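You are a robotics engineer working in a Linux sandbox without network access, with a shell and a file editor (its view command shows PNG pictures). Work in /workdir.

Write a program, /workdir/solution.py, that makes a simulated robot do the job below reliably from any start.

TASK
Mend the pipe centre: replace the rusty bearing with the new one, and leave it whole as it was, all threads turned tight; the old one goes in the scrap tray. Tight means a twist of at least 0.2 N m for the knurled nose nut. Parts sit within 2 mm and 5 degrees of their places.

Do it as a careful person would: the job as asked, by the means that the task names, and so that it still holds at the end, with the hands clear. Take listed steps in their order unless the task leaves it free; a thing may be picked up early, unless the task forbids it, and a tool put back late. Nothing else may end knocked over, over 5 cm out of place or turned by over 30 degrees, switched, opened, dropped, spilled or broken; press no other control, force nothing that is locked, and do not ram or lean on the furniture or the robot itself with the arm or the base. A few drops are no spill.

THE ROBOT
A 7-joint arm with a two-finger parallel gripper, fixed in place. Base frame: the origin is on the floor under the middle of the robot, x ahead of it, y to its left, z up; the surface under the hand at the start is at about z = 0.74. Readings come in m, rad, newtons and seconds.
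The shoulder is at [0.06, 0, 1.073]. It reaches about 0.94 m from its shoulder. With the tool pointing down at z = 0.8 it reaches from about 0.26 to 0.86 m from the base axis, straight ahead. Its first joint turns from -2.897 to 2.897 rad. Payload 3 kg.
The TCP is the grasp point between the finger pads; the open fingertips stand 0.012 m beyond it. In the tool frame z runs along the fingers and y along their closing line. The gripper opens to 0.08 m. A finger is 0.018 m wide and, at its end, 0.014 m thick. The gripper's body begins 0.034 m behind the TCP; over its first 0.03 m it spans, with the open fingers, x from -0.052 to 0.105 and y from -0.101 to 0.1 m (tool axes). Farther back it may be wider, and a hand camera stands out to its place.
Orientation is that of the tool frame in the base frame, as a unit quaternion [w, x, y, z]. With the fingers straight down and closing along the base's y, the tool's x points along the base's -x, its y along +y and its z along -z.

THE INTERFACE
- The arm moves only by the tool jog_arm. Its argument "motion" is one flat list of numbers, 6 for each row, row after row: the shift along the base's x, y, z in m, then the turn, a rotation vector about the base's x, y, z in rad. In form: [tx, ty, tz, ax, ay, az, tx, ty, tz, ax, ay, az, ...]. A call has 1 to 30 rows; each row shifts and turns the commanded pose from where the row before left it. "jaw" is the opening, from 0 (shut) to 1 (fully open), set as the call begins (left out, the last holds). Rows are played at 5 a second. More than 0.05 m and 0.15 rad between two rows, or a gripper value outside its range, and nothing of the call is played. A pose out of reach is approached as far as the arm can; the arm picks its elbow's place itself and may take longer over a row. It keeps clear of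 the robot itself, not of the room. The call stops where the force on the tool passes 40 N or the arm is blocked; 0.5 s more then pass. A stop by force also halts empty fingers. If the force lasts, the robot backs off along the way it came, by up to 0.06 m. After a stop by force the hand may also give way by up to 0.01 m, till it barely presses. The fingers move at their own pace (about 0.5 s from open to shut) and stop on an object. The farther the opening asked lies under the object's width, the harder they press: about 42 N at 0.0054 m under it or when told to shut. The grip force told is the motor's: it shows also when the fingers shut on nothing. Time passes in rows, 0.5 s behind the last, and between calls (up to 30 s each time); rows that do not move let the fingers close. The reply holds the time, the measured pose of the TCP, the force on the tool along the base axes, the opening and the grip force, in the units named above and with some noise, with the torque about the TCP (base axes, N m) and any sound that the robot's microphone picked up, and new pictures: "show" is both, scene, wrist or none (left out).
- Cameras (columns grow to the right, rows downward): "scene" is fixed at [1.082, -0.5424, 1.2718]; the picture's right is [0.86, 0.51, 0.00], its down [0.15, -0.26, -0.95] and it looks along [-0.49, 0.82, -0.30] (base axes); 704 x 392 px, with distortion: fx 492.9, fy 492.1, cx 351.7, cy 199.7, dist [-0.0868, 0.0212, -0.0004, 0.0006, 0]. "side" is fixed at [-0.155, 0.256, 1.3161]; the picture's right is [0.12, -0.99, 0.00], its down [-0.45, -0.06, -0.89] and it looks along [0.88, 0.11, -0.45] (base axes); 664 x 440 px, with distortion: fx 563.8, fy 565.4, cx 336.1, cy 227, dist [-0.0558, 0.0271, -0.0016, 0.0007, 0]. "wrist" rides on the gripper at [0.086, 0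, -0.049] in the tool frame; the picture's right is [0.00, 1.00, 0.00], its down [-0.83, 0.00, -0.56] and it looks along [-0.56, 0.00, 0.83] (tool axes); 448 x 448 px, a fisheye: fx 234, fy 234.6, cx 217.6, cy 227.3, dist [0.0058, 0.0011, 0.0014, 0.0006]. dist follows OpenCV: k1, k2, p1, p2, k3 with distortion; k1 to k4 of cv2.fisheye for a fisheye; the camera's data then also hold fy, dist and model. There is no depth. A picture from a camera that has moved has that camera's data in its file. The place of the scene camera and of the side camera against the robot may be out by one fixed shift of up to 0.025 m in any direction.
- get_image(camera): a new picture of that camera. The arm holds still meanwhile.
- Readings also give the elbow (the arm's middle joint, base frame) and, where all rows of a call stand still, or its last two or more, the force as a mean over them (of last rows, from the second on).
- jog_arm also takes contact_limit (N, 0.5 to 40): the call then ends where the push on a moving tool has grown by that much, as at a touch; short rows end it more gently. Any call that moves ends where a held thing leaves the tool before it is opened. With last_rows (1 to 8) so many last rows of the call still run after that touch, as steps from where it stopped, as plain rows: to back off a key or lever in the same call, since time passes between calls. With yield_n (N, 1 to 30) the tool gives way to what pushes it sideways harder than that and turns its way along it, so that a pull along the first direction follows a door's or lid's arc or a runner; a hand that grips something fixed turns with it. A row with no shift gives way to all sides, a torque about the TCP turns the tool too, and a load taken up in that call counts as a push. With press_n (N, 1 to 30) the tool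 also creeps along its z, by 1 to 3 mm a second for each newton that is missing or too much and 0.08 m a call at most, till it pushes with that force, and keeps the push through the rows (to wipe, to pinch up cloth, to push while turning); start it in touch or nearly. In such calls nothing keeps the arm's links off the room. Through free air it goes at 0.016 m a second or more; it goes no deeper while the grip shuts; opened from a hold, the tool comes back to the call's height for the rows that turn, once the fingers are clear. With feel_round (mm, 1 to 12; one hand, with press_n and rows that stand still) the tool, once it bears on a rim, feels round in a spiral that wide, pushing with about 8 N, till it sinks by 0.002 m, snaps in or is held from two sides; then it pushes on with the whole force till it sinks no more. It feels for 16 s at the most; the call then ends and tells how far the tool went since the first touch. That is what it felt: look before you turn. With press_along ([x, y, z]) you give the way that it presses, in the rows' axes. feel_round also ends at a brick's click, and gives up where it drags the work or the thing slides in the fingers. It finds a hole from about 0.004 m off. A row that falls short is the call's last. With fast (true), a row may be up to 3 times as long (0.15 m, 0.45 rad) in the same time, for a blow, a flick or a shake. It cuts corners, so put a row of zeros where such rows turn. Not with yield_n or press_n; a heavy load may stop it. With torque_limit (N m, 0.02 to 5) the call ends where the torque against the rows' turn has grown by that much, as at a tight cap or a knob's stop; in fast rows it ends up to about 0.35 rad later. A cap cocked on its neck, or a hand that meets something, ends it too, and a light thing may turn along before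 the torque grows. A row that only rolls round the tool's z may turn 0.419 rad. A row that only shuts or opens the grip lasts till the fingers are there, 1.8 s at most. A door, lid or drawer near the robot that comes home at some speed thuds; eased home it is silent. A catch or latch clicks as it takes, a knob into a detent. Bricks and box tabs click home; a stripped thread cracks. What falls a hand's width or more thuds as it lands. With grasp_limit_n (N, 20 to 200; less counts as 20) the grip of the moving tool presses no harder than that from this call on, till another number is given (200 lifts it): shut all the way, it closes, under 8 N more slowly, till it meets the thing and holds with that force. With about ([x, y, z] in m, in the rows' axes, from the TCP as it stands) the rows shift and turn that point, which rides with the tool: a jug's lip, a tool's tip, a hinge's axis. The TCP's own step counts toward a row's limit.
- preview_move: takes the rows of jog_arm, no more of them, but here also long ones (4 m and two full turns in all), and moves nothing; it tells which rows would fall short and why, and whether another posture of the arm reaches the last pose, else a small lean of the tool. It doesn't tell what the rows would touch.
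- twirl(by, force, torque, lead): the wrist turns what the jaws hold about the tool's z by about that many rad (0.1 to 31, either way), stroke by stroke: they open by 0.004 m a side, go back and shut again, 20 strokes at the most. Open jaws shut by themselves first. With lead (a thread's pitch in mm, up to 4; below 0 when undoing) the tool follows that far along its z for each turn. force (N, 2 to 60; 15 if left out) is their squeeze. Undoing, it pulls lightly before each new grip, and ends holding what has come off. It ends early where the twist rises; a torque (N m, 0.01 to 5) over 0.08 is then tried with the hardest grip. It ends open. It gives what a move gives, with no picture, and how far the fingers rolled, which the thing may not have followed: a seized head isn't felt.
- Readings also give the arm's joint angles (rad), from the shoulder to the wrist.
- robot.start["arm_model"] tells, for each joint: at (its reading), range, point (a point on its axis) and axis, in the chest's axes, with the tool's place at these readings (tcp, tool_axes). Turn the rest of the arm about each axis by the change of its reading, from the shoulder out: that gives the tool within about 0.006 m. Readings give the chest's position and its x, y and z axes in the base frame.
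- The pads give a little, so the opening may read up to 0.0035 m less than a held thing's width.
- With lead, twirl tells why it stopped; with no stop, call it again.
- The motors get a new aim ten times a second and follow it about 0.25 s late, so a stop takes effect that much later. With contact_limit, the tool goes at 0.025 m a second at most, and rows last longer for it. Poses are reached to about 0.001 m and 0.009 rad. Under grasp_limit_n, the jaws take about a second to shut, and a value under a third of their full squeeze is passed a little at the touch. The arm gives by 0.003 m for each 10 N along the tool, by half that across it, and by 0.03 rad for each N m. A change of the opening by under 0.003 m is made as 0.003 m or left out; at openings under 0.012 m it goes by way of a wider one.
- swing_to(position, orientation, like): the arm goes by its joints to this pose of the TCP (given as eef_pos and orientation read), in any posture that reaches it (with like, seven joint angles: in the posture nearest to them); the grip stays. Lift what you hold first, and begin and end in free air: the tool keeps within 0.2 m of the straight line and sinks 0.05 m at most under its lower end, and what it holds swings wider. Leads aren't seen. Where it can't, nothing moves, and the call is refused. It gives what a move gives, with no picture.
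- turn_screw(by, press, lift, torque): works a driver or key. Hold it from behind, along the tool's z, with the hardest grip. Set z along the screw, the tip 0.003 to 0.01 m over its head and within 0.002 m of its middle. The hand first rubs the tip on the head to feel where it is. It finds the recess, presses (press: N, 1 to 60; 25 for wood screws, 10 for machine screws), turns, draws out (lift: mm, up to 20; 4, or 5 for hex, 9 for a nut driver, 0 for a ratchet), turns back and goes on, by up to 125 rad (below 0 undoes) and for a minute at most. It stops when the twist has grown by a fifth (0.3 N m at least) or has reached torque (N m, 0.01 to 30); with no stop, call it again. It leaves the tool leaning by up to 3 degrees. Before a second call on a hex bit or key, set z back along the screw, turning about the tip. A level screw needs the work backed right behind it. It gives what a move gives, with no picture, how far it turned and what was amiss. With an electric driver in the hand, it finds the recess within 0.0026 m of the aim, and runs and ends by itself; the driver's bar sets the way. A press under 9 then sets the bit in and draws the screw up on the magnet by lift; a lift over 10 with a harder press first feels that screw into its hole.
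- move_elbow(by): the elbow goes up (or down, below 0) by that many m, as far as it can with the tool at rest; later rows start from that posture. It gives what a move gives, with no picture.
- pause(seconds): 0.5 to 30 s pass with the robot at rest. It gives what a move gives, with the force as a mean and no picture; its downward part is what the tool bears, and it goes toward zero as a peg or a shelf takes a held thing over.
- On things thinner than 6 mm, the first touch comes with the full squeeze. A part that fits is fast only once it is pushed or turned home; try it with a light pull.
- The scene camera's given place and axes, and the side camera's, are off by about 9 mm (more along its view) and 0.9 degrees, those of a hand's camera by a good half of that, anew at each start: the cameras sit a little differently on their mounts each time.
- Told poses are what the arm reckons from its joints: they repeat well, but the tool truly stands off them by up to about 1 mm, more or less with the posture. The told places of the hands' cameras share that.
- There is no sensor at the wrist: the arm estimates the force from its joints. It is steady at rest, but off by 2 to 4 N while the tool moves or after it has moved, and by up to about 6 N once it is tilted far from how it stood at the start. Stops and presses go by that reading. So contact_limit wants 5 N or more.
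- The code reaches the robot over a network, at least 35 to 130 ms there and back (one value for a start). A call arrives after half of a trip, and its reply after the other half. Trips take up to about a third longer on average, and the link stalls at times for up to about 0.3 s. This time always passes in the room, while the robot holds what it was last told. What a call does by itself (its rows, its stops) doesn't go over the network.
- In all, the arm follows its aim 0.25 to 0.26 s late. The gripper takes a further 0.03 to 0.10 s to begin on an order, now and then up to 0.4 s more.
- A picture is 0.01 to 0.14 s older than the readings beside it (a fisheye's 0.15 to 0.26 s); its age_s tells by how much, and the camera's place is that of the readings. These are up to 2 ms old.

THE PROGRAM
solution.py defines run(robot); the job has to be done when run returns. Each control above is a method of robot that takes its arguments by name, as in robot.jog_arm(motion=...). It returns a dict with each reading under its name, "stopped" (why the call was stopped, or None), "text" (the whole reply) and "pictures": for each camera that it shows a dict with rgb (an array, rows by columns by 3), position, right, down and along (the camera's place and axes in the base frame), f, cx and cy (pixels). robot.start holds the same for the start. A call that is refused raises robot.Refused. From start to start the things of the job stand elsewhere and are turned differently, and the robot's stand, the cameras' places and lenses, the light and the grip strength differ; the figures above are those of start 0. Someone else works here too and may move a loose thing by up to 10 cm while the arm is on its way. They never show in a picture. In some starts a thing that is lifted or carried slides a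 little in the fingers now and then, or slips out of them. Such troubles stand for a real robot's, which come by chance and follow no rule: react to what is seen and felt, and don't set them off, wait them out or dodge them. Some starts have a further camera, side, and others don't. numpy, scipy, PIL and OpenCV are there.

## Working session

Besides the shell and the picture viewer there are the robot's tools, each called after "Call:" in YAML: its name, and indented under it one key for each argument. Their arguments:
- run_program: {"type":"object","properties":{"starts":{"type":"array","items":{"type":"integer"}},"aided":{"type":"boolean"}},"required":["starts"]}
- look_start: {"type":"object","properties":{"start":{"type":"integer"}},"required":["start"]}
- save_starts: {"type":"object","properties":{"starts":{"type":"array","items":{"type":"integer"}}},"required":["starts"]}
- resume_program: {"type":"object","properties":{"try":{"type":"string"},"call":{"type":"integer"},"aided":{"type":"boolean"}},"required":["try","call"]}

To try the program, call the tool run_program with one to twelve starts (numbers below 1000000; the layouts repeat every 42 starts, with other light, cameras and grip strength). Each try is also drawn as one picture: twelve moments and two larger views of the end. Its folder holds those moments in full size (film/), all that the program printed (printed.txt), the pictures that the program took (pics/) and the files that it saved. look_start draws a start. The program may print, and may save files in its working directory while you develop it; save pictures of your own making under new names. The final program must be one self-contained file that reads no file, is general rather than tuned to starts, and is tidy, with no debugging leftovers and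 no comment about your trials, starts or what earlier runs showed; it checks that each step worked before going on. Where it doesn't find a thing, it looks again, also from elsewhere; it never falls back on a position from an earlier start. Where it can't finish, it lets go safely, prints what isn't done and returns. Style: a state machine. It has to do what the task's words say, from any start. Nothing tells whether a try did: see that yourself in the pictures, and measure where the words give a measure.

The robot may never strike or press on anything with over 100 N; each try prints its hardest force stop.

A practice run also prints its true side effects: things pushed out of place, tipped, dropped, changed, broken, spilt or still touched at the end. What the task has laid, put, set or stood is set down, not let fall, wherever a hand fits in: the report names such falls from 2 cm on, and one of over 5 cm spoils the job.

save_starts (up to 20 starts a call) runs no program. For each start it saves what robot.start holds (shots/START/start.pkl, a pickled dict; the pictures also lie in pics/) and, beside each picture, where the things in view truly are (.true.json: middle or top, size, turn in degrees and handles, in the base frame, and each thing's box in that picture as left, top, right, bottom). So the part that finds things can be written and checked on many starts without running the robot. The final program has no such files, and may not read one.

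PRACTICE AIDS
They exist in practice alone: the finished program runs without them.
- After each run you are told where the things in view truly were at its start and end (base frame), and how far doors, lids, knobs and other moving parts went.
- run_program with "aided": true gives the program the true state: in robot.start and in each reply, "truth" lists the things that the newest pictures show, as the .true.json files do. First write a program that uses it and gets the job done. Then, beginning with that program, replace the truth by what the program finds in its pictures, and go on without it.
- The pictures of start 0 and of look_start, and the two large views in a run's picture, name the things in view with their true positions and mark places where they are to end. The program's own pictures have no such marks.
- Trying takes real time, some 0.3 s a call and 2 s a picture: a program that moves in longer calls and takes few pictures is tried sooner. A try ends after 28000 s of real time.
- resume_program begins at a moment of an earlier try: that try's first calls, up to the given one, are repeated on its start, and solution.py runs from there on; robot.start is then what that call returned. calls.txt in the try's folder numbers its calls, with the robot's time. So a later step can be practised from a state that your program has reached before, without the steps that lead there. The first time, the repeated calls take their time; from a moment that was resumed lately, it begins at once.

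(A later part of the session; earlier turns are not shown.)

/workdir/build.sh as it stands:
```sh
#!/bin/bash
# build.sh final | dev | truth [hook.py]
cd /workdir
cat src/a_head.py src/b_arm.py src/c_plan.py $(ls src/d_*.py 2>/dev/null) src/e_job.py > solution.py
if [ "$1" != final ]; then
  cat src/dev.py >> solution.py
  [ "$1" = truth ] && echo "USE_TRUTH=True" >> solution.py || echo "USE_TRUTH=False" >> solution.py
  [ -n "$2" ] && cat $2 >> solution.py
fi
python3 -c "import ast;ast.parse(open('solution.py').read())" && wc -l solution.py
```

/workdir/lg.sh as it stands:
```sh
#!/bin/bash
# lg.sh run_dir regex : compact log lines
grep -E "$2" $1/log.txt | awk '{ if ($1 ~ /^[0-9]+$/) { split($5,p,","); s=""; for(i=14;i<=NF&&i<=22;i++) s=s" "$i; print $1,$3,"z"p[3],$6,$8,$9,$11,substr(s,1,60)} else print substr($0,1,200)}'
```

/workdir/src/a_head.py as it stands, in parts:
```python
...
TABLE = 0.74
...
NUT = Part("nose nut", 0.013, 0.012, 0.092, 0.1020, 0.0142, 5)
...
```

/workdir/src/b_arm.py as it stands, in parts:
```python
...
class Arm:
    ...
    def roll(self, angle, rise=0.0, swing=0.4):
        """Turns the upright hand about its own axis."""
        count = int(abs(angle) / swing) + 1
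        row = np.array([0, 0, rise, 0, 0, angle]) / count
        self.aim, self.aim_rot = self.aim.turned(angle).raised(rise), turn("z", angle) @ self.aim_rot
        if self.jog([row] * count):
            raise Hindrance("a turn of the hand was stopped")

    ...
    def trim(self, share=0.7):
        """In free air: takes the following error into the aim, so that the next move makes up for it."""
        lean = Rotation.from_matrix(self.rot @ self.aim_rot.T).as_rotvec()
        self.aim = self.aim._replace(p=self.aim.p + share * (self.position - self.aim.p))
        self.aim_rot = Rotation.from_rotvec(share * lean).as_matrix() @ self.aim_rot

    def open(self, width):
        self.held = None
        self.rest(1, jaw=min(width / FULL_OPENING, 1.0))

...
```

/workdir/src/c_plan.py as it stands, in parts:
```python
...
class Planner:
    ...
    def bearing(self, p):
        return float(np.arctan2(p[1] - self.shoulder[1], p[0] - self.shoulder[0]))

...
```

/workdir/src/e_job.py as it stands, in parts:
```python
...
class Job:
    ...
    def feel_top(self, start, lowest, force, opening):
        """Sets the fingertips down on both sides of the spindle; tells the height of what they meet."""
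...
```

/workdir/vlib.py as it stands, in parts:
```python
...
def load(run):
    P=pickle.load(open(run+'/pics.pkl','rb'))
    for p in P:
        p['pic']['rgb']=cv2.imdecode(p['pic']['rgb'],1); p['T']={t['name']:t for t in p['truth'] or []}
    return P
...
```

```bash
cd /workdir && ls runs/ && ./lg.sh runs/030_start222 'measure|level|chart' | head -50; grep -v '^[0-9]' runs/030_start222/log.txt | cut -c1-160 | head -60
```

```text
002_start1
004_start19
005_start19
006_start19
007_start19
008_start19
009_start19
010_start19
011_start1
011_start10
011_start12
011_start16
011_start26
011_start30
011_start31
011_start33
011_start36
011_start37
011_start4
011_start7
012_start0
012_start19
012_start26
013_start19
013_start26
014_start19
014_start26
014_start3
015_start1
015_start10
015_start12
015_start16
015_start22
015_start31
015_start36
015_start4
015_start7
015_start9
016_start42
016_start44
016_start46
016_start49
016_start51
016_start52
016_start54
016_start64
016_start68
016_start72
016_start75
016_start78
017_start43
017_start45
017_start46
017_start50
017_start52
017_start54
017_start58
017_start61
017_start68
017_start70
017_start75
017_start78
018_start101
018_start102
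018_start105
018_start117
018_start84
018_start86
018_start89
018_start90
018_start91
018_start95
018_start97
018_start98
019_start101
019_start84
019_start89
019_start91
019_start95
019_start98
020_start101
020_start84
020_start89
020_start91
020_start95
020_start98
021_start100
021_start109
021_start110
021_start112
021_start117
021_start120
021_start58
021_start85
021_start86
021_start88
021_start90
021_start96
022_start127
022_start135
022_start141
022_start146
022_start148
022_start149
022_start150
022_start153
022_start155
022_start156
022_start157
022_start158
023_start58
023_start96
024_start160
024_start161
024_start163
024_start164
024_start165
024_start169
024_start172
024_start175
024_start178
024_start180
024_start194
024_start204
025_start101
025_start109
025_start117
025_start127
025_start146
025_start148
025_start149
025_start153
025_start169
025_start86
025_start90
025_start95
026_start1007
026_start12345
026_start2015
026_start3333
026_start40
026_start41
026_start4242
026_start5150
026_start54321
026_start6789
026_start777777
026_start999001
027_start124
027_start40
027_start82
028_start124
028_start40
028_start82
029_start166
029_start2002
029_start208
029_start211
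029_start217
029_start219
029_start222
029_start236
029_start246
029_start31337
029_start500018
029_start60013
030_start222
16 attempt.measure.travel[nose] z0.9645 e1.4,1.3,0.5 t-0.000 F-0,1,1.1 w80.0 
17 attempt.measure.view.look.rest[nose] z0.9644 e-0.1,0.5,0.0 t-0.000 F-0,1,0.9 w80.0  {'show': 'wrist'}
18 attempt.measure.travel[nose] z0.9645 e-0.1,1.3,0.1 t-0.000 F0,2,1.3 w80.0 
19 attempt.measure.travel[nose] z0.8892 e-0.1,1.4,0.2 t-0.000 F1,0,1.3 w80.0 
20 attempt.measure.view.look.rest[nose] z0.8888 e-0.2,-0.1,-0.3 t-0.000 F0,1,0.9 w80.0  {'show': 'wrist'}
21 attempt.measure.travel[nose] z0.8888 e-0.0,1.2,-0.3 t0.001 F0,0,1.1 w80.0 
22 attempt.measure.travel[nose] z0.8885 e-0.2,0.9,-0.5 t0.001 F1,1,0.7 w80.0 
23 attempt.measure.view.look.rest[nose] z0.8885 e-0.1,0.3,-0.1 t0.001 F1,1,0.6 w80.0  {'show': 'wrist'}
24 attempt.measure.travel[nose] z0.8885 e0.0,0.1,-0.5 t-0.001 F1,1,1.3 w80.0 
25 attempt.measure.travel[nose] z0.8889 e-0.7,0.2,-0.1 t-0.003 F1,0,0.3 w80.0 
26 attempt.measure.view.look.rest[nose] z0.8890 e0.1,0.3,0.1 t-0.003 F1,0,0.4 w80.0  {'show': 'wrist'}
27 attempt.measure.travel[nose] z0.8895 e0.5,-0.1,0.5 t0.000 F-0,1,0.1 w80.0 
28 attempt.measure.view.look.rest[nose] z0.8895 e0.1,-0.0,0.1 t0.000 F-0,1,-0.1 w80.0  {'show': 'wrist'}
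29 attempt.measure.travel[nose] z0.8890 e0.3,0.4,-0.3 t0.000 F1,1,0.2 w80.0 
30 attempt.measure.travel[nose] z0.8891 e0.5,0.2,0.1 t0.000 F1,1,0.3 w80.0 
31 attempt.measure.view.look.rest[nose] z0.8891 e0.1,0.1,0.0 t0.000 F1,1,0.2 w80.0  {'show': 'wrist'}
32 attempt.measure.feel_top[nose] z0.8884 e-0.4,-0.1,-0.7 t0.000 F1,-0,0.7 w80.0 
33 attempt.measure.feel_top.open.rest[nose] z0.8883 e-0.5,-0.2,-0.8 t0.000 F0,0,0.6 w13.8  {'jaw': 0.175}
34 attempt.measure.feel_top[nose] z0.8679 e-0.3,-0.1,-0.4 t0.000 F0,0,1.9 w13.8 
35 attempt.measure.feel_top.lower[nose] z0.8547 e0.0,0.4,5.4 t0.000 F1,1,2.4 w13.9  {'contact_limit': 8} stopped in row 10: the force on
36 attempt.measure.feel_top.lower[nose] z0.8548 e-0.1,0.5,5.5 t0.000 F0,1,1.6 w13.9  {'contact_limit': 8} stopped in row 4: the force on
37 attempt.measure.feel_top.press[nose] z0.8547 e0.0,0.6,2.6 t0.000 F-1,-0,7.0 w14.0 
38 attempt.measure.feel_top.press[nose] z0.8547 e0.3,0.6,3.0 t0.000 F-1,-0,7.0 w14.0 
39 attempt.measure.feel_top[nose] z0.8601 e0.1,0.6,-0.6 t0.000 F0,0,0.4 w13.8 
chart: spindle [-0.7 -0.6] pyaw -2 lvl -1.6 tray [2.9 0.9] new [-0.8 -3. ] leaf [-1.7 -0.1] clutter 190 views 6
spindle [0.41651022 0.55922906] level 0.7384000000000001
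   spot new bearing err [-0.8 -3. ] [0.23623334 0.81697602] 0.84 {'centre': [0.237, 0.82, 0.746], 'tilt': 0}
chart: spindle [-0.7 -0.6] pyaw -2 lvl -1.6 tray [2.9 0.9] new [-0.8 -3. ] leaf [-1.7 -0.1] clutter 190 views 6
### unscrew, nose nut: the nut does not come off
   spot nose nut err [-1.9  0.2] [0.27506623 0.61920947] 0.86 {'centre': [0.277, 0.619, 0.746], 'tilt': 0}
   spot collar err [-1.2  1. ] [0.27675956 0.5000198 ] 0.93 {'centre': [0.278, 0.499, 0.744], 'tilt': 0}
   spot cone err [-0.9  0.1] [0.39608289 0.41911537] 0.88 {'centre': [0.397, 0.419, 0.76], 'tilt': 0}
   spot small bearing err [-1.2  0.1] [0.35683172 0.70006168] 0.90 {'centre': [0.358, 0.7, 0.745], 'tilt': 0}
   spot spacer err [-1.3  0.2] [0.19673623 0.55917898] 0.88 {'centre': [0.198, 0.559, 0.746], 'tilt': 0}
   spot rusty bearing err [-0.6  0.7] [0.54737893 0.36269174] 0.86 {'centre': [0.548, 0.362, 0.75], 'tilt': 0}
   spot new bearing err [ 0.2 -0. ] [0.23723334 0.81997602] 0.93 {'centre': [0.237, 0.82, 0.746], 'tilt': 0}
   spot new bearing err [-0.3  1. ] [0.67566112 0.46003498] 0.93 {'centre': [0.676, 0.459, 0.746], 'tilt': 0}
   spot new bearing err [-0.3  1. ] [0.67566112 0.46003498] 0.94 {'centre': [0.676, 0.459, 0.746], 'tilt': 0}
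   spot spacer err [-0.8  0.2] [0.19723623 0.55917898] 0.85 {'centre': [0.198, 0.559, 0.746], 'tilt': 0}
   spot small bearing err [-1.2  0.1] [0.35683172 0.70006168] 0.90 {'centre': [0.358, 0.7, 0.745], 'tilt': 0}
### seat, small bearing: it stands 1.8 mm above its seat
### seat, small bearing: it stands 1.7 mm above its seat
   spot small bearing err [-1.2  0.7] [0.35677376 0.69870622] 0.91 {'centre': [0.358, 0.698, 0.745], 'tilt': 0}
   spot small bearing err [-0.7  0.2] [0.35727376 0.69820622] 0.90 {'centre': [0.358, 0.698, 0.745], 'tilt': 0}
### seat, small bearing: it stands 1.4 mm above its seat
   spot cone err [-0.4  0.1] [0.39658289 0.41911537] 0.86 {'centre': [0.397, 0.419, 0.76], 'tilt': 0}
### seat, cone: it stands 1.9 mm above its seat
### seat, cone: it stands 1.8 mm above its seat
   spot cone err [-0.9  1. ] [0.39514821 0.41904635] 0.88 {'centre': [0.396, 0.418, 0.76], 'tilt': 0}
   spot cone err [-0.9  1. ] [0.39514821 0.41904635] 0.87 {'centre': [0.396, 0.418, 0.76], 'tilt': 0}
### seat, cone: it stands 1.4 mm above its seat
   spot collar err [-0.7  1. ] [0.27725956 0.5000198 ] 0.92 {'centre': [0.278, 0.499, 0.744], 'tilt': 0}
   spot nose nut err [-1.4  0.7] [0.27556623 0.61970947] 0.88 {'centre': [0.277, 0.619, 0.746], 'tilt': 0}
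### tighten, nose nut: it stands 1.5 mm above its seat
### unscrew, nose nut: the nut does not come off
   spot nose nut err [-1.3  0.9] [0.35370192 0.70090174] 0.88 {'centre': [0.355, 0.7, 0.746], 'tilt': 0}
   spot nose nut err [-1.3  0.4] [0.35370192 0.70040174] 0.88 {'centre': [0.355, 0.7, 0.746], 'tilt': 0}
### tighten, nose nut: it stands 1.4 mm above its seat
   spot nose nut err [-0.7  1.6] [0.35531618 0.70158667] 0.92 {'centre': [0.356, 0.7, 0.746], 'tilt': 0}
   spot nose nut err [-0.7  1.6] [0.35531618 0.70158667] 0.91 {'centre': [0.356, 0.7, 0.746], 'tilt': 0}
### tighten, nose nut: it stands 1.3 mm above its seat
### unscrew, nose nut: the nut does not come off
### unscrew, nose nut: the nut does not come off
### unscrew, nose nut: the nut does not come off
### unscrew, nose nut: the nut does not come off
### unscrew, nose nut: the nut does not come off
### unscrew, nose nut: the nut does not come off
### Not done: the nose nut is not tight
FINAL {'new bearing': ([0.417, 0.559, 0.79], 123.0, 0), 'centre cone': ([0.417, 0.559, 0.802], -117.0, 0), 'retaining collar': ([0.417, 0.558, 0.828], 92.0, 0),
spindle [0.41651022 0.55922906] level 0.7384000000000001
```

```bash
cd /workdir && grep -h -o 'lvl [-0-9.]*' runs/02[2357]*/log.txt runs/021*/log.txt runs/018*/log.txt| awk '{print $2}' | sort -n | tr '\n' ' '; echo; ./lg.sh runs/030_start222 'unscrew' | head -120 | cut -c1-120 | awk 'NR<=14 || (NR>=44 && NR<=100)'
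```

```text
-1.1 -0.9 -0.7 -0.6 -0.6 -0.5 -0.5 -0.4 -0.4 -0.4 -0.4 -0.4 -0.4 -0.4 -0.4 -0.3 -0.3 -0.3 -0.3 -0.3 -0.2 -0.2 -0.2 -0.2 -0.2 -0.2 -0.2 -0.2 -0.1 -0.1 -0.1 -0.1 -0.1 -0.1 -0.1 -0.1 -0.1 0.0 0.0 0.0 0.0 0.1 0.1 0.1 0.1 0.1 0.2 0.3 0.3 0.4 0.5 
40 attempt.unscrew.stroke.over_nut.open.rest[nose] z0.8600 e0.2,0.7,-0.7 t0.000 F0,1,0.3 w47.8  {'jaw': 0.6}
41 attempt.unscrew.stroke.over_nut.roll[nose] z0.8600 e0.3,0.7,-0.7 t0.000 F0,1,0.2 w47.8 
42 attempt.unscrew.stroke.over_nut[nose] z0.8446 e-0.5,-0.4,0.0 t0.002 F0,0,1.5 w47.8 
43 attempt.unscrew.stroke.take_hold.grip.rest[nose] z0.8448 e-0.6,0.1,0.2 t0.000 F0,2,0.8 w24.7  {'jaw': 0.0}
44 attempt.unscrew.stroke.take_hold.grip.rest[nose] z0.8448 e-0.6,0.1,0.2 t0.000 F-0,3,0.9 w24.7  {'jaw': 0.0}
45 attempt.unscrew.stroke.roll[nose] z0.8467 e0.3,1.1,1.3 t0.007 F0,4,1.7 w24.7 
46 attempt.unscrew.stroke.over_nut.open.rest[nose] z0.8467 e0.3,1.1,1.3 t0.007 F-1,0,0.7 w47.7  {'jaw': 0.6}
47 attempt.unscrew.stroke.over_nut.roll[nose] z0.8463 e-0.4,-0.0,0.9 t0.006 F1,0,1.0 w47.7 
48 attempt.unscrew.stroke.over_nut[nose] z0.8453 e0.5,-0.1,-0.1 t-0.003 F0,-0,1.6 w47.7 
49 attempt.unscrew.stroke.take_hold.grip.rest[nose] z0.8452 e0.4,-0.2,-0.2 t-0.003 F-1,-1,1.3 w24.7  {'jaw': 0.0}
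50 attempt.unscrew.stroke.take_hold.grip.rest[nose] z0.8452 e0.4,-0.2,-0.2 t-0.003 F-1,-1,1.3 w24.7  {'jaw': 0.0}
51 attempt.unscrew.stroke.roll[nose] z0.8471 e1.4,1.1,0.9 t0.002 F4,6,0.3 w24.7 
52 attempt.unscrew.stroke.over_nut.open.rest[nose] z0.8471 e1.3,1.2,0.9 t0.002 F-0,0,0.1 w47.7  {'jaw': 0.6}
53 attempt.unscrew.stroke.over_nut.roll[nose] z0.8465 e0.1,-0.6,0.3 t-0.001 F-0,0,0.6 w47.7 
83 attempt.unscrew.comes_away[nose] z0.8520 e1.9,1.6,1.7 t0.004 F7,4,0.2 w24.8 
84 attempt.unscrew.stroke.over_nut.open.rest[nose] z0.8519 e1.9,1.6,1.6 t0.003 F0,-0,0.8 w47.8  {'jaw': 0.6}
85 attempt.unscrew.stroke.over_nut.roll[nose] z0.8503 e0.3,0.2,-0.0 t0.001 F-1,1,1.0 w47.8 
86 attempt.unscrew.stroke.over_nut[nose] z0.8506 e0.1,0.3,0.3 t-0.001 F-0,1,1.4 w47.8 
87 attempt.unscrew.stroke.take_hold.grip.rest[nose] z0.8506 e0.1,0.2,0.3 t-0.006 F1,2,1.3 w25.0  {'jaw': 0.0}
88 attempt.unscrew.stroke.take_hold.grip.rest[nose] z0.8506 e0.1,0.2,0.3 t-0.006 F1,3,1.3 w25.0  {'jaw': 0.0}
89 attempt.unscrew.stroke.roll[nose] z0.8525 e1.0,0.9,1.4 t0.008 F4,3,1.6 w25.0 
90 attempt.unscrew.comes_away[nose] z0.8525 e1.0,0.9,-1.6 t0.008 F5,5,-4.2 w25.0 
91 attempt.unscrew.comes_away[nose] z0.8524 e1.0,0.9,1.3 t0.008 F4,2,1.5 w25.0 
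92 attempt.unscrew.stroke.over_nut.open.rest[nose] z0.8525 e1.0,0.9,1.4 t0.008 F0,1,0.8 w48.0  {'jaw': 0.6}
93 attempt.unscrew.stroke.over_nut.roll[nose] z0.8520 e-0.5,-0.1,0.9 t0.000 F0,-0,0.6 w48.0 
94 attempt.unscrew.stroke.over_nut[nose] z0.8509 e-0.4,-0.3,-0.2 t0.000 F1,0,1.1 w48.0 
95 attempt.unscrew.stroke.take_hold.grip.rest[nose] z0.8510 e-0.3,-0.2,-0.1 t0.000 F1,1,1.1 w25.0  {'jaw': 0.0}
96 attempt.unscrew.stroke.take_hold.grip.rest[nose] z0.8510 e-0.3,-0.2,-0.1 t0.000 F1,1,1.1 w25.0  {'jaw': 0.0}
97 attempt.unscrew.stroke.roll[nose] z0.8530 e1.3,1.3,1.1 t0.007 F6,3,0.7 w25.0 
98 attempt.unscrew.comes_away[nose] z0.8530 e1.3,1.3,-1.9 t0.008 F6,6,-5.3 w25.0 
99 attempt.unscrew.comes_away[nose] z0.8530 e1.3,1.3,1.1 t0.007 F5,5,0.7 w25.0 
100 attempt.unscrew.stroke.over_nut.open.rest[nose] z0.8531 e1.2,1.4,1.2 t0.007 F1,0,0.4 w47.8  {'jaw': 0.6}
101 attempt.unscrew.stroke.over_nut.roll[nose] z0.8529 e-0.3,0.3,1.0 t-0.002 F1,1,0.5 w47.8 
102 attempt.unscrew.stroke.over_nut[nose] z0.8515 e0.3,-0.7,-0.4 t-0.002 F0,2,0.4 w47.8 
103 attempt.unscrew.stroke.take_hold.grip.rest[nose] z0.8516 e0.4,-0.2,-0.3 t-0.002 F1,2,0.4 w24.4  {'jaw': 0.0}
104 attempt.unscrew.stroke.take_hold.grip.rest[nose] z0.8516 e0.4,-0.2,-0.3 t-0.002 F1,3,0.2 w24.4  {'jaw': 0.0}
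105 attempt.unscrew.stroke.roll[nose] z0.8532 e0.4,0.5,1.1 t0.001 F3,4,2.2 w24.6 
106 attempt.unscrew.comes_away[nose] z0.8541 e0.3,0.5,-1.0 t0.003 F5,3,-0.4 w24.6 
107 attempt.unscrew.comes_away[nose] z0.8530 e0.3,0.5,0.9 t0.001 F4,4,2.8 w24.4 
108 attempt.unscrew.stroke.over_nut.open.rest[nose] z0.8529 e0.2,0.6,0.8 t0.001 F1,0,2.4 w47.6  {'jaw': 0.6}
109 attempt.unscrew.stroke.over_nut.roll[nose] z0.8513 e0.2,0.3,-0.8 t0.000 F-0,0,0.6 w47.6 
110 attempt.unscrew.stroke.over_nut[nose] z0.8527 e-0.4,-0.5,0.6 t0.000 F0,1,0.6 w47.6 
111 attempt.unscrew.stroke.take_hold.grip.rest[nose] z0.8527 e-0.4,-0.3,0.6 t0.000 F-0,1,0.8 w24.7  {'jaw': 0.0}
112 attempt.unscrew.stroke.take_hold.grip.rest[nose] z0.8527 e-0.4,-0.3,0.6 t0.000 F-0,1,0.8 w24.7  {'jaw': 0.0}
113 attempt.unscrew.stroke.roll[nose] z0.8538 e1.5,1.0,1.7 t0.003 F5,6,0.6 w24.7 
114 attempt.unscrew.comes_away[nose] z0.8555 e1.4,0.9,0.4 t0.003 F5,7,-0.9 w24.7 
115 attempt.unscrew.comes_away[nose] z0.8538 e1.3,0.9,1.7 t0.003 F4,5,2.9 w24.7 
116 attempt.unscrew.stroke.over_nut.open.rest[nose] z0.8537 e1.2,1.0,1.6 t0.003 F0,-0,1.9 w47.7  {'jaw': 0.6}
117 attempt.unscrew.stroke.over_nut.roll[nose] z0.8525 e-0.6,-0.4,0.4 t-0.001 F-0,0,0.9 w47.7 
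118 attempt.unscrew.stroke.over_nut[nose] z0.8522 e0.1,-0.2,0.1 t-0.001 F-1,1,1.1 w47.7 
119 attempt.unscrew.stroke.take_hold.grip.rest[nose] z0.8522 e0.5,-0.3,0.1 t-0.001 F-0,1,1.2 w25.0  {'jaw': 0.0}
120 attempt.unscrew.stroke.take_hold.grip.rest[nose] z0.8522 e0.4,-0.3,0.1 t-0.001 F-0,1,1.3 w25.0  {'jaw': 0.0}
121 attempt.unscrew.stroke.roll[nose] z0.8535 e0.7,0.4,1.4 t0.002 F3,5,2.2 w25.0 
122 attempt.unscrew.comes_away[nose] z0.8542 e0.6,0.5,-0.9 t0.000 F4,6,-0.8 w25.0 
123 attempt.unscrew.comes_away[nose] z0.8534 e0.7,0.6,1.3 t0.001 F3,5,4.3 w25.0 
124 attempt.unscrew.stroke.over_nut.open.rest[nose] z0.8533 e0.6,0.7,1.2 t0.001 F1,2,1.1 w47.8  {'jaw': 0.6}
125 attempt.unscrew.stroke.over_nut.roll[nose] z0.8522 e0.1,-0.3,0.1 t0.004 F1,2,1.5 w47.8 
126 attempt.unscrew.stroke.over_nut[nose] z0.8525 e0.0,0.1,0.4 t-0.002 F1,0,0.8 w47.8 
127 attempt.unscrew.stroke.take_hold.grip.rest[nose] z0.8517 e0.0,0.0,-0.4 t-0.002 F0,1,0.9 w25.0  {'jaw': 0.0}
128 attempt.unscrew.stroke.take_hold.grip.rest[nose] z0.8518 e0.0,0.1,-0.3 t-0.002 F0,1,0.8 w25.0  {'jaw': 0.0}
129 attempt.unscrew.stroke.roll[nose] z0.8528 e0.8,0.7,0.7 t0.004 F2,2,0.9 w25.0 
130 attempt.unscrew.comes_away[nose] z0.8545 e0.4,-0.7,-0.6 t-0.001 F0,1,0.0 w24.7 
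131 attempt.unscrew.comes_away[nose] z0.8531 e-0.5,-0.1,1.0 t-0.003 F-1,-1,4.3 w25.0 
132 attempt.unscrew.stroke.over_nut.open.rest[nose] z0.8520 e0.4,0.5,-0.1 t-0.003 F1,1,2.1 w48.0  {'jaw': 0.6}
133 attempt.unscrew.stroke.over_nut.roll[nose] z0.8524 e0.0,0.4,0.3 t-0.004 F0,1,0.7 w48.0 
134 attempt.unscrew.stroke.over_nut[nose] z0.8519 e-0.1,0.2,-0.2 t-0.002 F1,1,1.2 w48.0 
135 attempt.unscrew.stroke.take_hold.grip.rest[nose] z0.8519 e-0.0,0.0,-0.2 t0.000 F1,2,0.8 w24.4  {'jaw': 0.0}
136 attempt.unscrew.stroke.take_hold.grip.rest[nose] z0.8519 e-0.0,0.0,-0.2 t0.000 F1,2,0.8 w24.4  {'jaw': 0.0}
137 attempt.unscrew.stroke.roll[nose] z0.8531 e1.1,0.8,1.0 t0.001 F2,4,1.9 w24.4 
138 attempt.unscrew.comes_away[nose] z0.8543 e0.8,0.8,-0.8 t0.003 F3,6,-0.7 w24.4 
139 attempt.unscrew.comes_away[nose] z0.8530 e0.9,0.8,0.9 t0.003 F2,3,3.1 w24.4 
```

```bash
cd /workdir && grep -E 'measure.feel_top' runs/030_start222/log.txt | cut -c1-200; grep -E 'seat.feel_top.press' runs/030_start222/log.txt | cut -c1-150 | head -40; cat runs/030_start222/printed.txt | tail -20 | cut -c1-300; ls runs/030_start222
```

```text
32 t58 attempt.measure.feel_top[nose] n1 p0.4159,0.5583,0.8884 e-0.4,-0.1,-0.7 y-0.249(+0.003) t0.000 F1,-0,0.7 T-0.09 w80.0 g0 el+0.10  
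33 t60 attempt.measure.feel_top.open.rest[nose] n1 p0.4158,0.5582,0.8883 e-0.5,-0.2,-0.8 y-0.249(+0.003) t0.000 F0,0,0.6 T-0.08 w13.8 g0 el+0.10 {'jaw': 0.175} 
34 t60 attempt.measure.feel_top[nose] n2 p0.4160,0.5583,0.8679 e-0.3,-0.1,-0.4 y-0.249(+0.003) t0.000 F0,0,1.9 T0.10 w13.8 g0 el+0.10  
35 t63 attempt.measure.feel_top.lower[nose] n10 p0.4163,0.5588,0.8547 e0.0,0.4,5.4 y-0.249(+0.003) t0.000 F1,1,2.4 T0.11 w13.9 g0 el+0.10 {'contact_limit': 8} stopped in row 10: the force on the tool 
36 t65 attempt.measure.feel_top.lower[nose] n4 p0.4162,0.5589,0.8548 e-0.1,0.5,5.5 y-0.249(+0.003) t0.000 F0,1,1.6 T0.10 w13.9 g0 el+0.10 {'contact_limit': 8} stopped in row 4: the force on the tool c
37 t66 attempt.measure.feel_top.press[nose] n3 p0.4163,0.5590,0.8547 e0.0,0.6,2.6 y-0.249(+0.003) t0.000 F-1,-0,7.0 T0.05 w14.0 g1 el+0.10  
38 t67 attempt.measure.feel_top.press[nose] n3 p0.4163,0.5590,0.8547 e0.3,0.6,3.0 y-0.249(+0.003) t0.000 F-1,-0,7.0 T0.09 w14.0 g1 el+0.10  
39 t68 attempt.measure.feel_top[nose] n2 p0.4164,0.5590,0.8601 e0.1,0.6,-0.6 y-0.249(+0.003) t0.000 F0,0,0.4 T-0.15 w13.8 g0 el+0.10  
335 t512 attempt.seat.feel_top.press[new] n3 p0.4151,0.5585,0.8193 e-0.6,-0.3,4.0 y0.481(+0.000) t0.001 F-2,-2,9.4 T-0.04 w22.4 g1 el+0.03  
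336 t513 attempt.seat.feel_top.press[new] n3 p0.4151,0.5585,0.8193 e-0.3,0.1,8.0 y0.481(+0.000) t0.002 F-4,-5,17.3 T-0.05 w22.4 g1 el+0.03  
337 t514 attempt.seat.feel_top.press[new] n3 p0.4151,0.5586,0.8182 e0.5,1.2,10.9 y0.481(+0.000) t-0.002 F-3,-4,21.4 T-0.08 w22.4 g0 el+0.03  
338 t515 attempt.seat.feel_top.press[new] n3 p0.4150,0.5584,0.8141 e1.0,1.8,10.8 y0.481(+0.000) t-0.005 F-2,-3,20.7 T0.07 w22.4 g1 el+0.03  
339 t516 attempt.seat.feel_top.press[new] n3 p0.4150,0.5585,0.8104 e1.4,2.6,11.1 y0.481(+0.000) t-0.011 F0,1,19.9 T0.03 w22.4 g1 el+0.03  
340 t518 attempt.seat.feel_top.press[new] n3 p0.4150,0.5581,0.8077 e1.4,2.0,12.4 y0.481(+0.000) t-0.009 F-1,0,22.3 T-0.12 w22.4 g1 el+0.03  
341 t519 attempt.seat.feel_top.press[new] n3 p0.4150,0.5582,0.8076 e1.6,2.1,16.3 y0.481(+0.000) t-0.009 F-2,-4,30.4 T-0.11 w22.4 g0 el+0.03  
342 t520 attempt.seat.feel_top.press[new] n3 p0.4150,0.5582,0.8076 e2.0,3.0,17.4 y0.481(+0.000) t-0.009 F-3,-3,32.0 T-0.13 w22.4 g0 el+0.03  
343 t521 attempt.seat.feel_top.press[new] n3 p0.4150,0.5582,0.8076 e2.7,3.6,17.8 y0.481(+0.000) t-0.009 F-1,-2,33.1 T-0.11 w22.4 g0 el+0.03  
374 t564 attempt.seat.feel_top.press[spacer] n3 p0.4164,0.5590,0.8198 e0.7,0.2,3.0 y2.048(-0.003) t-0.002 F1,-0,6.9 T0.00 w16.0 g0 el-0.02  
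375 t565 attempt.seat.feel_top.press[spacer] n3 p0.4166,0.5592,0.8198 e0.7,0.5,4.3 y2.048(-0.003) t-0.002 F-1,-3,9.5 T0.02 w15.7 g0 el-0.02  
376 t567 attempt.seat.feel_top.press[spacer] n3 p0.4166,0.5592,0.8198 e0.8,1.0,4.6 y2.048(-0.003) t-0.004 F0,0,10.3 T0.00 w15.7 g0 el-0.02  
414 t614 attempt.seat.feel_top.press[small] n3 p0.4162,0.5593,0.8322 e0.5,0.5,4.0 y3.360(-0.000) t-0.002 F-3,-3,10.6 T-0.09 w16.0 g1 el-0.07  
415 t615 attempt.seat.feel_top.press[small] n3 p0.4161,0.5593,0.8322 e1.0,1.1,8.0 y3.360(-0.000) t0.000 F-2,-4,17.8 T-0.10 w16.0 g0 el-0.07  
416 t616 attempt.seat.feel_top.press[small] n3 p0.4160,0.5590,0.8305 e1.3,1.5,10.3 y3.360(-0.000) t0.002 F-1,-1,21.2 T-0.19 w16.0 g0 el-0.07  
417 t618 attempt.seat.feel_top.press[small] n3 p0.4160,0.5590,0.8305 e1.5,1.7,14.3 y3.360(-0.000) t0.002 F-3,-4,29.3 T-0.20 w16.0 g0 el-0.07  
418 t619 attempt.seat.feel_top.press[small] n3 p0.4160,0.5590,0.8305 e2.1,2.6,15.9 y3.360(-0.000) t0.004 F-1,-3,31.3 T-0.18 w16.0 g0 el-0.07  
419 t620 attempt.seat.feel_top.press[small] n3 p0.4159,0.5589,0.8305 e2.2,3.2,16.6 y3.360(-0.000) t0.005 F0,0,32.0 T-0.18 w16.0 g0 el-0.07  
428 t632 attempt.seat.feel_top.press[small] n3 p0.4153,0.5590,0.8305 e-0.4,0.2,3.9 y3.360(-0.000) t-0.002 F-1,-2,9.8 T0.01 w15.6 g0 el-0.07  
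429 t633 attempt.seat.feel_top.press[small] n3 p0.4153,0.5589,0.8305 e-0.1,0.5,7.9 y3.360(-0.000) t-0.002 F-4,-3,17.5 T0.03 w15.6 g0 el-0.07  
430 t634 attempt.seat.feel_top.press[small] n3 p0.4153,0.5589,0.8304 e0.7,1.1,11.8 y3.360(-0.000) t0.000 F-3,-4,24.3 T0.03 w15.6 g0 el-0.07  
431 t636 attempt.seat.feel_top.press[small] n3 p0.4153,0.5589,0.8304 e1.3,1.9,15.5 y3.360(-0.000) t0.002 F-2,-5,31.4 T0.03 w15.6 g0 el-0.07  
432 t637 attempt.seat.feel_top.press[small] n3 p0.4153,0.5589,0.8304 e1.8,2.9,16.2 y3.360(-0.000) t0.003 F-0,-0,30.2 T0.04 w15.6 g0 el-0.07  
433 t638 attempt.seat.feel_top.press[small] n3 p0.4153,0.5589,0.8304 e1.9,2.9,17.3 y3.360(-0.000) t0.003 F-1,-2,34.0 T0.04 w15.6 g0 el-0.07  
434 t639 attempt.seat.feel_top.press[small] n3 p0.4153,0.5589,0.8304 e2.1,3.3,17.3 y3.360(-0.000) t0.003 F-1,-2,34.1 T0.06 w15.6 g0 el-0.07  
493 t716 attempt.seat.feel_top.press[small] n3 p0.4159,0.5583,0.8315 e0.2,-0.5,4.0 y1.270(+0.004) t0.001 F-1,-2,9.2 T-0.01 w16.1 g0 el-0.02  
494 t718 attempt.seat.feel_top.press[small] n3 p0.4159,0.5582,0.8314 e0.5,-0.1,7.9 y1.270(+0.004) t0.001 F-3,-6,16.9 T0.01 w16.1 g0 el-0.02  
495 t719 attempt.seat.feel_top.press[small] n3 p0.4158,0.5583,0.8301 e1.1,1.0,10.6 y1.270(+0.004) t-0.003 F-4,-5,21.1 T0.09 w16.1 g0 el-0.02  
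496 t720 attempt.seat.feel_top.press[small] n3 p0.4158,0.5582,0.8300 e1.9,1.9,14.5 y1.270(+0.004) t-0.006 F-4,-4,28.0 T0.09 w16.1 g1 el-0.02  
497 t721 attempt.seat.feel_top.press[small] n3 p0.4158,0.5582,0.8301 e2.7,2.8,16.7 y1.270(+0.004) t-0.009 F-1,-1,30.6 T0.11 w16.1 g0 el-0.02  
498 t722 attempt.seat.feel_top.press[small] n3 p0.4158,0.5582,0.8301 e2.9,3.1,17.7 y1.270(+0.004) t-0.009 F-1,-2,32.5 T0.12 w16.1 g0 el-0.02  
507 t734 attempt.seat.feel_top.press[small] n3 p0.4164,0.5580,0.8300 e0.7,-0.8,3.9 y1.271(+0.006) t0.001 F-2,-1,9.6 T0.09 w16.1 g0 el-0.02  
508 t735 attempt.seat.feel_top.press[small] n3 p0.4164,0.5579,0.8300 e1.2,-0.6,7.9 y1.271(+0.006) t-0.002 F-2,-3,16.6 T0.09 w16.1 g0 el-0.02  
509 t736 attempt.seat.feel_top.press[small] n3 p0.4164,0.5580,0.8300 e1.6,0.0,11.9 y1.271(+0.006) t-0.002 F-4,-6,24.1 T0.07 w16.1 g0 el-0.02  
510 t738 attempt.seat.feel_top.press[small] n3 p0.4164,0.5579,0.8300 e2.5,0.9,15.6 y1.270(+0.004) t-0.006 F-4,-5,30.7 T0.07 w16.1 g0 el-0.02  
511 t739 attempt.seat.feel_top.press[small] n3 p0.4164,0.5579,0.8300 e3.4,1.9,16.6 y1.270(+0.004) t-0.006 F-0,-2,31.1 T0.08 w16.1 g0 el-0.02  
543 t782 attempt.seat.feel_top.press[cone] n3 p0.4165,0.5588,0.8356 e0.8,0.0,4.0 y2.312(-0.001) t-0.005 F-2,-3,9.4 T0.00 w16.0 g2 el-0.06  
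544 t783 attempt.seat.feel_top.press[cone] n3 p0.4164,0.5588,0.8356 e1.1,0.6,8.0 y2.312(-0.001) t-0.006 F-2,-4,16.7 T0.03 w15.9 g1 el-0.06  
545 t784 attempt.seat.feel_top.press[cone] n3 p0.4163,0.5587,0.8356 e1.3,1.4,9.4 y2.312(-0.001) t-0.004 F-0,-1,17.5 T-0.02 w15.5 g0 el-0.06  
546 t786 attempt.seat.feel_top.press[cone] n3 p0.4163,0.5587,0.8356 e1.4,1.7,10.4 y2.312(-0.001) t-0.004 F-1,-2,19.3 T-0.05 w15.5 g0 el-0.06  
#155 unscrew, nose nut: the nut does not come off
#420 seat, small bearing: it stands 1.8 mm above its seat
#435 seat, small bearing: it stands 1.7 mm above its seat
#499 seat, small bearing: it stands 1.4 mm above its seat
#547 seat, cone: it stands 1.9 mm above its seat
#558 seat, cone: it stands 1.8 mm above its seat
#612 seat, cone: it stands 1.4 mm above its seat
#801 tighten, nose nut: it stands 1.5 mm above its seat
#923 unscrew, nose nut: the nut does not come off
#1167 tighten, nose nut: it stands 1.4 mm above its seat
#1442 tighten, nose nut: it stands 1.3 mm above its seat
#1564 unscrew, nose nut: the nut does not come off
#1694 unscrew, nose nut: the nut does not come off
#1824 unscrew, nose nut: the nut does not come off
#1954 unscrew, nose nut: the nut does not come off
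#2084 unscrew, nose nut: the nut does not come off
#2214 unscrew, nose nut: the nut does not come off
#2218 Not done: the nose nut is not tight
calls.txt
film
film.png
log.txt
pics
pics.pkl
printed.txt
solution.py
```

```bash
cd /workdir && cat > stat2.py <<'E'
import glob,re,sys,numpy as np
TOP={'new':.796,'spacer':.808,'small':.818,'cone':.823,'collar':.832,'nose':.844}
rows=[]
for f in sorted(glob.glob('runs/02[1235]*/log.txt')+glob.glob('runs/02[78]*/log.txt')+glob.glob('runs/030*/log.txt')):
    d={}
    for l in open(f):
        m=re.match(r'\d+ t\d+ (?:attempt\.)?(measure|seat|tighten)\.feel_top\.press\[(\w+)\] n\d+ p([-\d.]+),([-\d.]+),([-\d.]+) .* y([-\d.]+)\(.* el([-+\d.]+)',l)
        if m:
            k=m[1] if m[1]!='seat' else m[2]
            x,y,z=map(float,m.group(3,4,5))
            d[k]=((z-.0123-TOP[m[2]])*1000,float(m[6])-np.arctan2(y,x-.06),float(m[7]),np.hypot(x-.06,y))
    if len(d)==7: rows.append((f,d))
K=['measure','new','spacer','small','cone','collar','tighten']
A=np.array([[d[k][0] for k in K] for f,d in rows])
print(len(A)); print('mean',A.mean(0).round(2)); print('sd',A.std(0).round(2)); print('min',A.min(0).round(2)); print('max',A.max(0).round(2))
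D=A-A[:,:1]; print('rel mean',D.mean(0).round(2),'sd',D.std(0).round(2),'min',D.min(0).round(1),'max',D.max(0).round(1))
for (f,d),a in sorted(zip(rows,A),key=lambda r:r[1][0])[:7]:
    print(f[5:-8],a.round(1),'yaws',[round(d[k][1],1) for k in K],'el',d['measure'][2],'r %.2f'%d['measure'][3])
E
python3 stat2.py; python3 - <<'E'
import pickle
P=pickle.load(open('/workdir/runs/030_start222/pics.pkl','rb'))
for p in P[6:8]:
    print([(t['name'],t.get('centre'),t.get('size')) for t in p['truth'] if 'nut' in t['name'] or 'collar' in t['name']])
E
```

```text
42
mean [-0.2   0.07  0.05  0.01 -0.05 -0.22 -0.11]
sd [0.35 0.31 0.3  0.27 0.32 0.27 0.27]
min [-1.6 -0.7 -0.5 -0.5 -0.6 -0.8 -0.7]
max [0.5 0.6 0.7 0.5 0.8 0.5 0.6]
rel mean [ 0.    0.28  0.26  0.22  0.16 -0.01  0.09] sd [0.   0.21 0.24 0.27 0.28 0.26 0.25] min [ 0.  -0.2 -0.3 -0.3 -0.5 -0.4 -0.2] max [0.  0.9 1.1 1.3 1.3 1.2 1.3]
030_start222 [-1.6 -0.7 -0.5 -0.3 -0.3 -0.4 -0.3] yaws [np.float64(-1.3), np.float64(-0.5), np.float64(1.0), np.float64(0.3), np.float64(-0.3), np.float64(0.5), np.float64(0.3)] el 0.1 r 0.66
022_start155 [-0.9 -0.4 -0.5 -0.4 -0.6 -0.7 -0.6] yaws [np.float64(-1.2), np.float64(1.6), np.float64(0.0), np.float64(1.6), np.float64(2.4), np.float64(2.4), np.float64(0.3)] el 0.11 r 0.70
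022_start149 [-0.6 -0.2 -0.3 -0.4 -0.3 -0.4 -0.7] yaws [np.float64(-1.2), np.float64(1.3), np.float64(2.4), np.float64(0.5), np.float64(2.4), np.float64(0.8), np.float64(0.3)] el 0.06 r 0.65
025_start149 [-0.6  0.  -0.3 -0.2 -0.3 -0.6 -0.3] yaws [np.float64(-1.3), np.float64(1.3), np.float64(-0.3), np.float64(1.3), np.float64(2.4), np.float64(0.8), np.float64(0.3)] el 0.06 r 0.65
022_start135 [-0.5 -0.5 -0.2 -0.5 -0.4 -0.8 -0.4] yaws [np.float64(-1.2), np.float64(1.8), np.float64(0.3), np.float64(1.6), np.float64(2.4), np.float64(0.5), np.float64(0.3)] el 0.08 r 0.58
022_start157 [-0.5 -0.2 -0.2 -0.1 -0.4 -0.4 -0.4] yaws [np.float64(-1.3), np.float64(0.8), np.float64(2.4), np.float64(-0.3), np.float64(2.1), np.float64(0.5), np.float64(0.3)] el 0.06 r 0.65
021_start58 [-0.4 -0.1 -0.3 -0.1 -0.3 -0.4 -0.4] yaws [np.float64(-1.3), np.float64(0.8), np.float64(2.4), np.float64(2.4), np.float64(0.5), np.float64(-0.5), np.float64(0.3)] el 0.03 r 0.70
[('retaining collar', [0.417, 0.559, 0.828], [0.028, 0.028, 0.008]), ('knurled nose nut', [0.417, 0.559, 0.838], [0.026, 0.026, 0.012])]
[('retaining collar', [0.417, 0.559, 0.828], [0.028, 0.028, 0.008]), ('knurled nose nut', [0.417, 0.559, 0.838], [0.026, 0.026, 0.012])]
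```

```bash
cd /workdir && cat > hook8.py <<'E'
def DEV_HOOK(job,tap):
    def chart():
        top=NUT.seat+NUT.height; b=job.planner.bearing(job.spindle); out=[round(1000*(job.level-TABLE),1)]
        for yaw,op,force in ((-1.25,.014,8),(-1.25,.014,8),(-1.25,.018,8),(-0.5,.014,8),(0.3,.014,8),(1.2,.014,8),(2.4,.014,8),(-1.25,.014,8)):
            job.arm.roll(b+yaw-job.arm.aim.yaw); job.arm.trim()
            out.append(round(1000*(job.feel_top(TABLE+top+0.012,TABLE+top-0.004,force,op)-top-TABLE),1))
        print(*out)
        return None
    job.chart=chart
E
./build.sh dev hook8.py; python3 - <<'E'
import glob,re,numpy as np
mv=[]
for f in sorted(glob.glob('/workdir/runs/02[1235]*/log.txt')):
    L=[l for l in open(f) if re.match(r'\d+ t',l)]
    z=lambda l: float(l.split()[4].split(',')[2])
    for i,l in enumerate(L):
        if 'comes_away' in l and 'comes_away' not in L[i-1]:
            mv.append(('start_nut' in l,round(1000*(z(l)-z(L[i-1])),1)))
from collections import Counter
for s in (False,True): print(s,sorted(Counter(m for k,m in mv if k==s).items()))
E
```

```text
1636 solution.py
False [(0.0, 91), (0.1, 17), (1.2, 1), (1.3, 1), (1.5, 2), (1.6, 1), (1.7, 3), (1.8, 2), (1.9, 4), (2.0, 1), (2.2, 1), (2.3, 1), (2.5, 3), (2.6, 1), (2.7, 2), (2.8, 4), (2.9, 6), (3.0, 5), (3.1, 5), (3.2, 2), (3.4, 3), (3.5, 1), (3.6, 1)]
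True [(0.0, 31), (0.1, 4)]
```

Call:
run_program:
  starts: [222,155,149,54]

```text
start 222: the program ran to its end; ended at 155 s after 111 calls; force stops 0; side effects: none; picture: runs/031_start222/film.png
truly, at the start (base frame, m): new bearing middle [0.237, 0.82, 0.746], turned 52.0 degrees; centre cone middle [0.417, 0.559, 0.802], turned -45.0 degrees; retaining collar middle [0.417, 0.559, 0.828], turned -45.0 degrees; knurled nose nut middle [0.417, 0.559, 0.838], turned -45.0 degrees; centre scrap top [0.554, 0.355, 0.744], turned -10.0 degrees
truly, at the end (base frame, m): new bearing middle [0.237, 0.82, 0.746], turned 52.0 degrees; centre cone middle [0.417, 0.559, 0.802], turned -45.0 degrees; retaining collar middle [0.417, 0.559, 0.828], turned -45.0 degrees; knurled nose nut middle [0.417, 0.559, 0.838], turned -45.0 degrees; centre scrap top [0.554, 0.355, 0.744], turned -10.0 degrees; leaflet middle [0.558, 0.791, 0.873], turned -50.0 degrees; scrap tray middle [0.554, 0.355, 0.752], turned -10.0 degrees
#111 -1.9 -1.8 -1.8 -1.7 -1.4 -1.1 -1.0 -0.6 -1.5
#111 Not done: the rusty bearing is not in the scrap tray; the new bearing is not in its place

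start 155: the program ran to its end; ended at 162 s after 116 calls; force stops 0; side effects: none; picture: runs/031_start155/film.png
truly, at the start (base frame, m): new bearing middle [0.375, 0.589, 0.746], turned 173.0 degrees; centre cone middle [0.523, 0.523, 0.802], turned -45.0 degrees; retaining collar middle [0.523, 0.523, 0.828], turned -45.0 degrees; knurled nose nut middle [0.523, 0.523, 0.838], turned -45.0 degrees; centre scrap top [0.587, 0.306, 0.744], turned -29.0 degrees; scrap tray middle [0.587, 0.306, 0.752], turned -29.0 degrees
truly, at the end (base frame, m): new bearing middle [0.375, 0.589, 0.746], turned 173.0 degrees; centre cone middle [0.523, 0.523, 0.802], turned -45.0 degrees; retaining collar middle [0.523, 0.523, 0.828], turned -45.0 degrees; knurled nose nut middle [0.523, 0.523, 0.838], turned -45.0 degrees; centre scrap top [0.587, 0.306, 0.744], turned -29.0 degrees; scrap tray middle [0.587, 0.306, 0.752], turned -29.0 degrees; leaflet middle [0.649, 0.765, 0.873], turned -31.0 degrees
#116 -1.0 -0.9 -1.0 -0.8 -0.7 -0.7 -0.5 -0.6 -0.8
#116 Not done: the rusty bearing is not in the scrap tray; the new bearing is not in its place

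start 149: the program ran to its end; ended at 150 s after 112 calls; force stops 0; side effects: none; picture: runs/031_start149/film.png
truly, at the start (base frame, m): new bearing middle [0.372, 0.503, 0.746], turned 103.0 degrees; centre cone middle [0.523, 0.452, 0.802], turned -45.0 degrees; retaining collar middle [0.523, 0.452, 0.828], turned -45.0 degrees; knurled nose nut middle [0.523, 0.452, 0.838], turned -45.0 degrees; centre scrap top [0.665, 0.244, 0.744], turned -55.0 degrees; scrap tray middle [0.665, 0.244, 0.752], turned -55.0 degrees
truly, at the end (base frame, m): new bearing middle [0.372, 0.503, 0.746], turned 103.0 degrees; centre cone middle [0.523, 0.452, 0.802], turned -45.0 degrees; retaining collar middle [0.523, 0.452, 0.828], turned -45.0 degrees; knurled nose nut middle [0.523, 0.452, 0.838], turned -45.0 degrees; centre scrap top [0.665, 0.244, 0.744], turned -55.0 degrees; leaflet middle [0.736, 0.513, 0.873], turned -49.0 degrees; scrap tray middle [0.665, 0.244, 0.752], turned -55.0 degrees
#112 -0.7 -0.6 -0.7 -0.6 -0.6 -0.5 -0.7 -0.5 -0.6
#112 Not done: the rusty bearing is not in the scrap tray; the new bearing is not in its place

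start 54: the program ran to its end; ended at 157 s after 112 calls; force stops 0; side effects: none; picture: runs/031_start54/film.png
truly, at the start (base frame, m): new bearing middle [0.237, 0.82, 0.746], turned 52.0 degrees; centre cone middle [0.417, 0.559, 0.802], turned -45.0 degrees; retaining collar middle [0.417, 0.559, 0.828], turned -45.0 degrees; knurled nose nut middle [0.417, 0.559, 0.838], turned -45.0 degrees; centre scrap top [0.554, 0.355, 0.744], turned -10.0 degrees
truly, at the end (base frame, m): new bearing middle [0.237, 0.82, 0.746], turned 52.0 degrees; centre cone middle [0.417, 0.559, 0.802], turned -45.0 degrees; retaining collar middle [0.417, 0.559, 0.828], turned -45.0 degrees; knurled nose nut middle [0.417, 0.559, 0.838], turned -45.0 degrees; centre scrap top [0.554, 0.355, 0.744], turned -10.0 degrees; leaflet middle [0.558, 0.791, 0.873], turned -50.0 degrees; scrap tray middle [0.554, 0.355, 0.752], turned -10.0 degrees
#112 -0.8 -0.7 -0.6 -0.6 -0.6 -0.6 -0.5 -0.5 -0.6
#112 Not done: the rusty bearing is not in the scrap tray; the new bearing is not in its place
```

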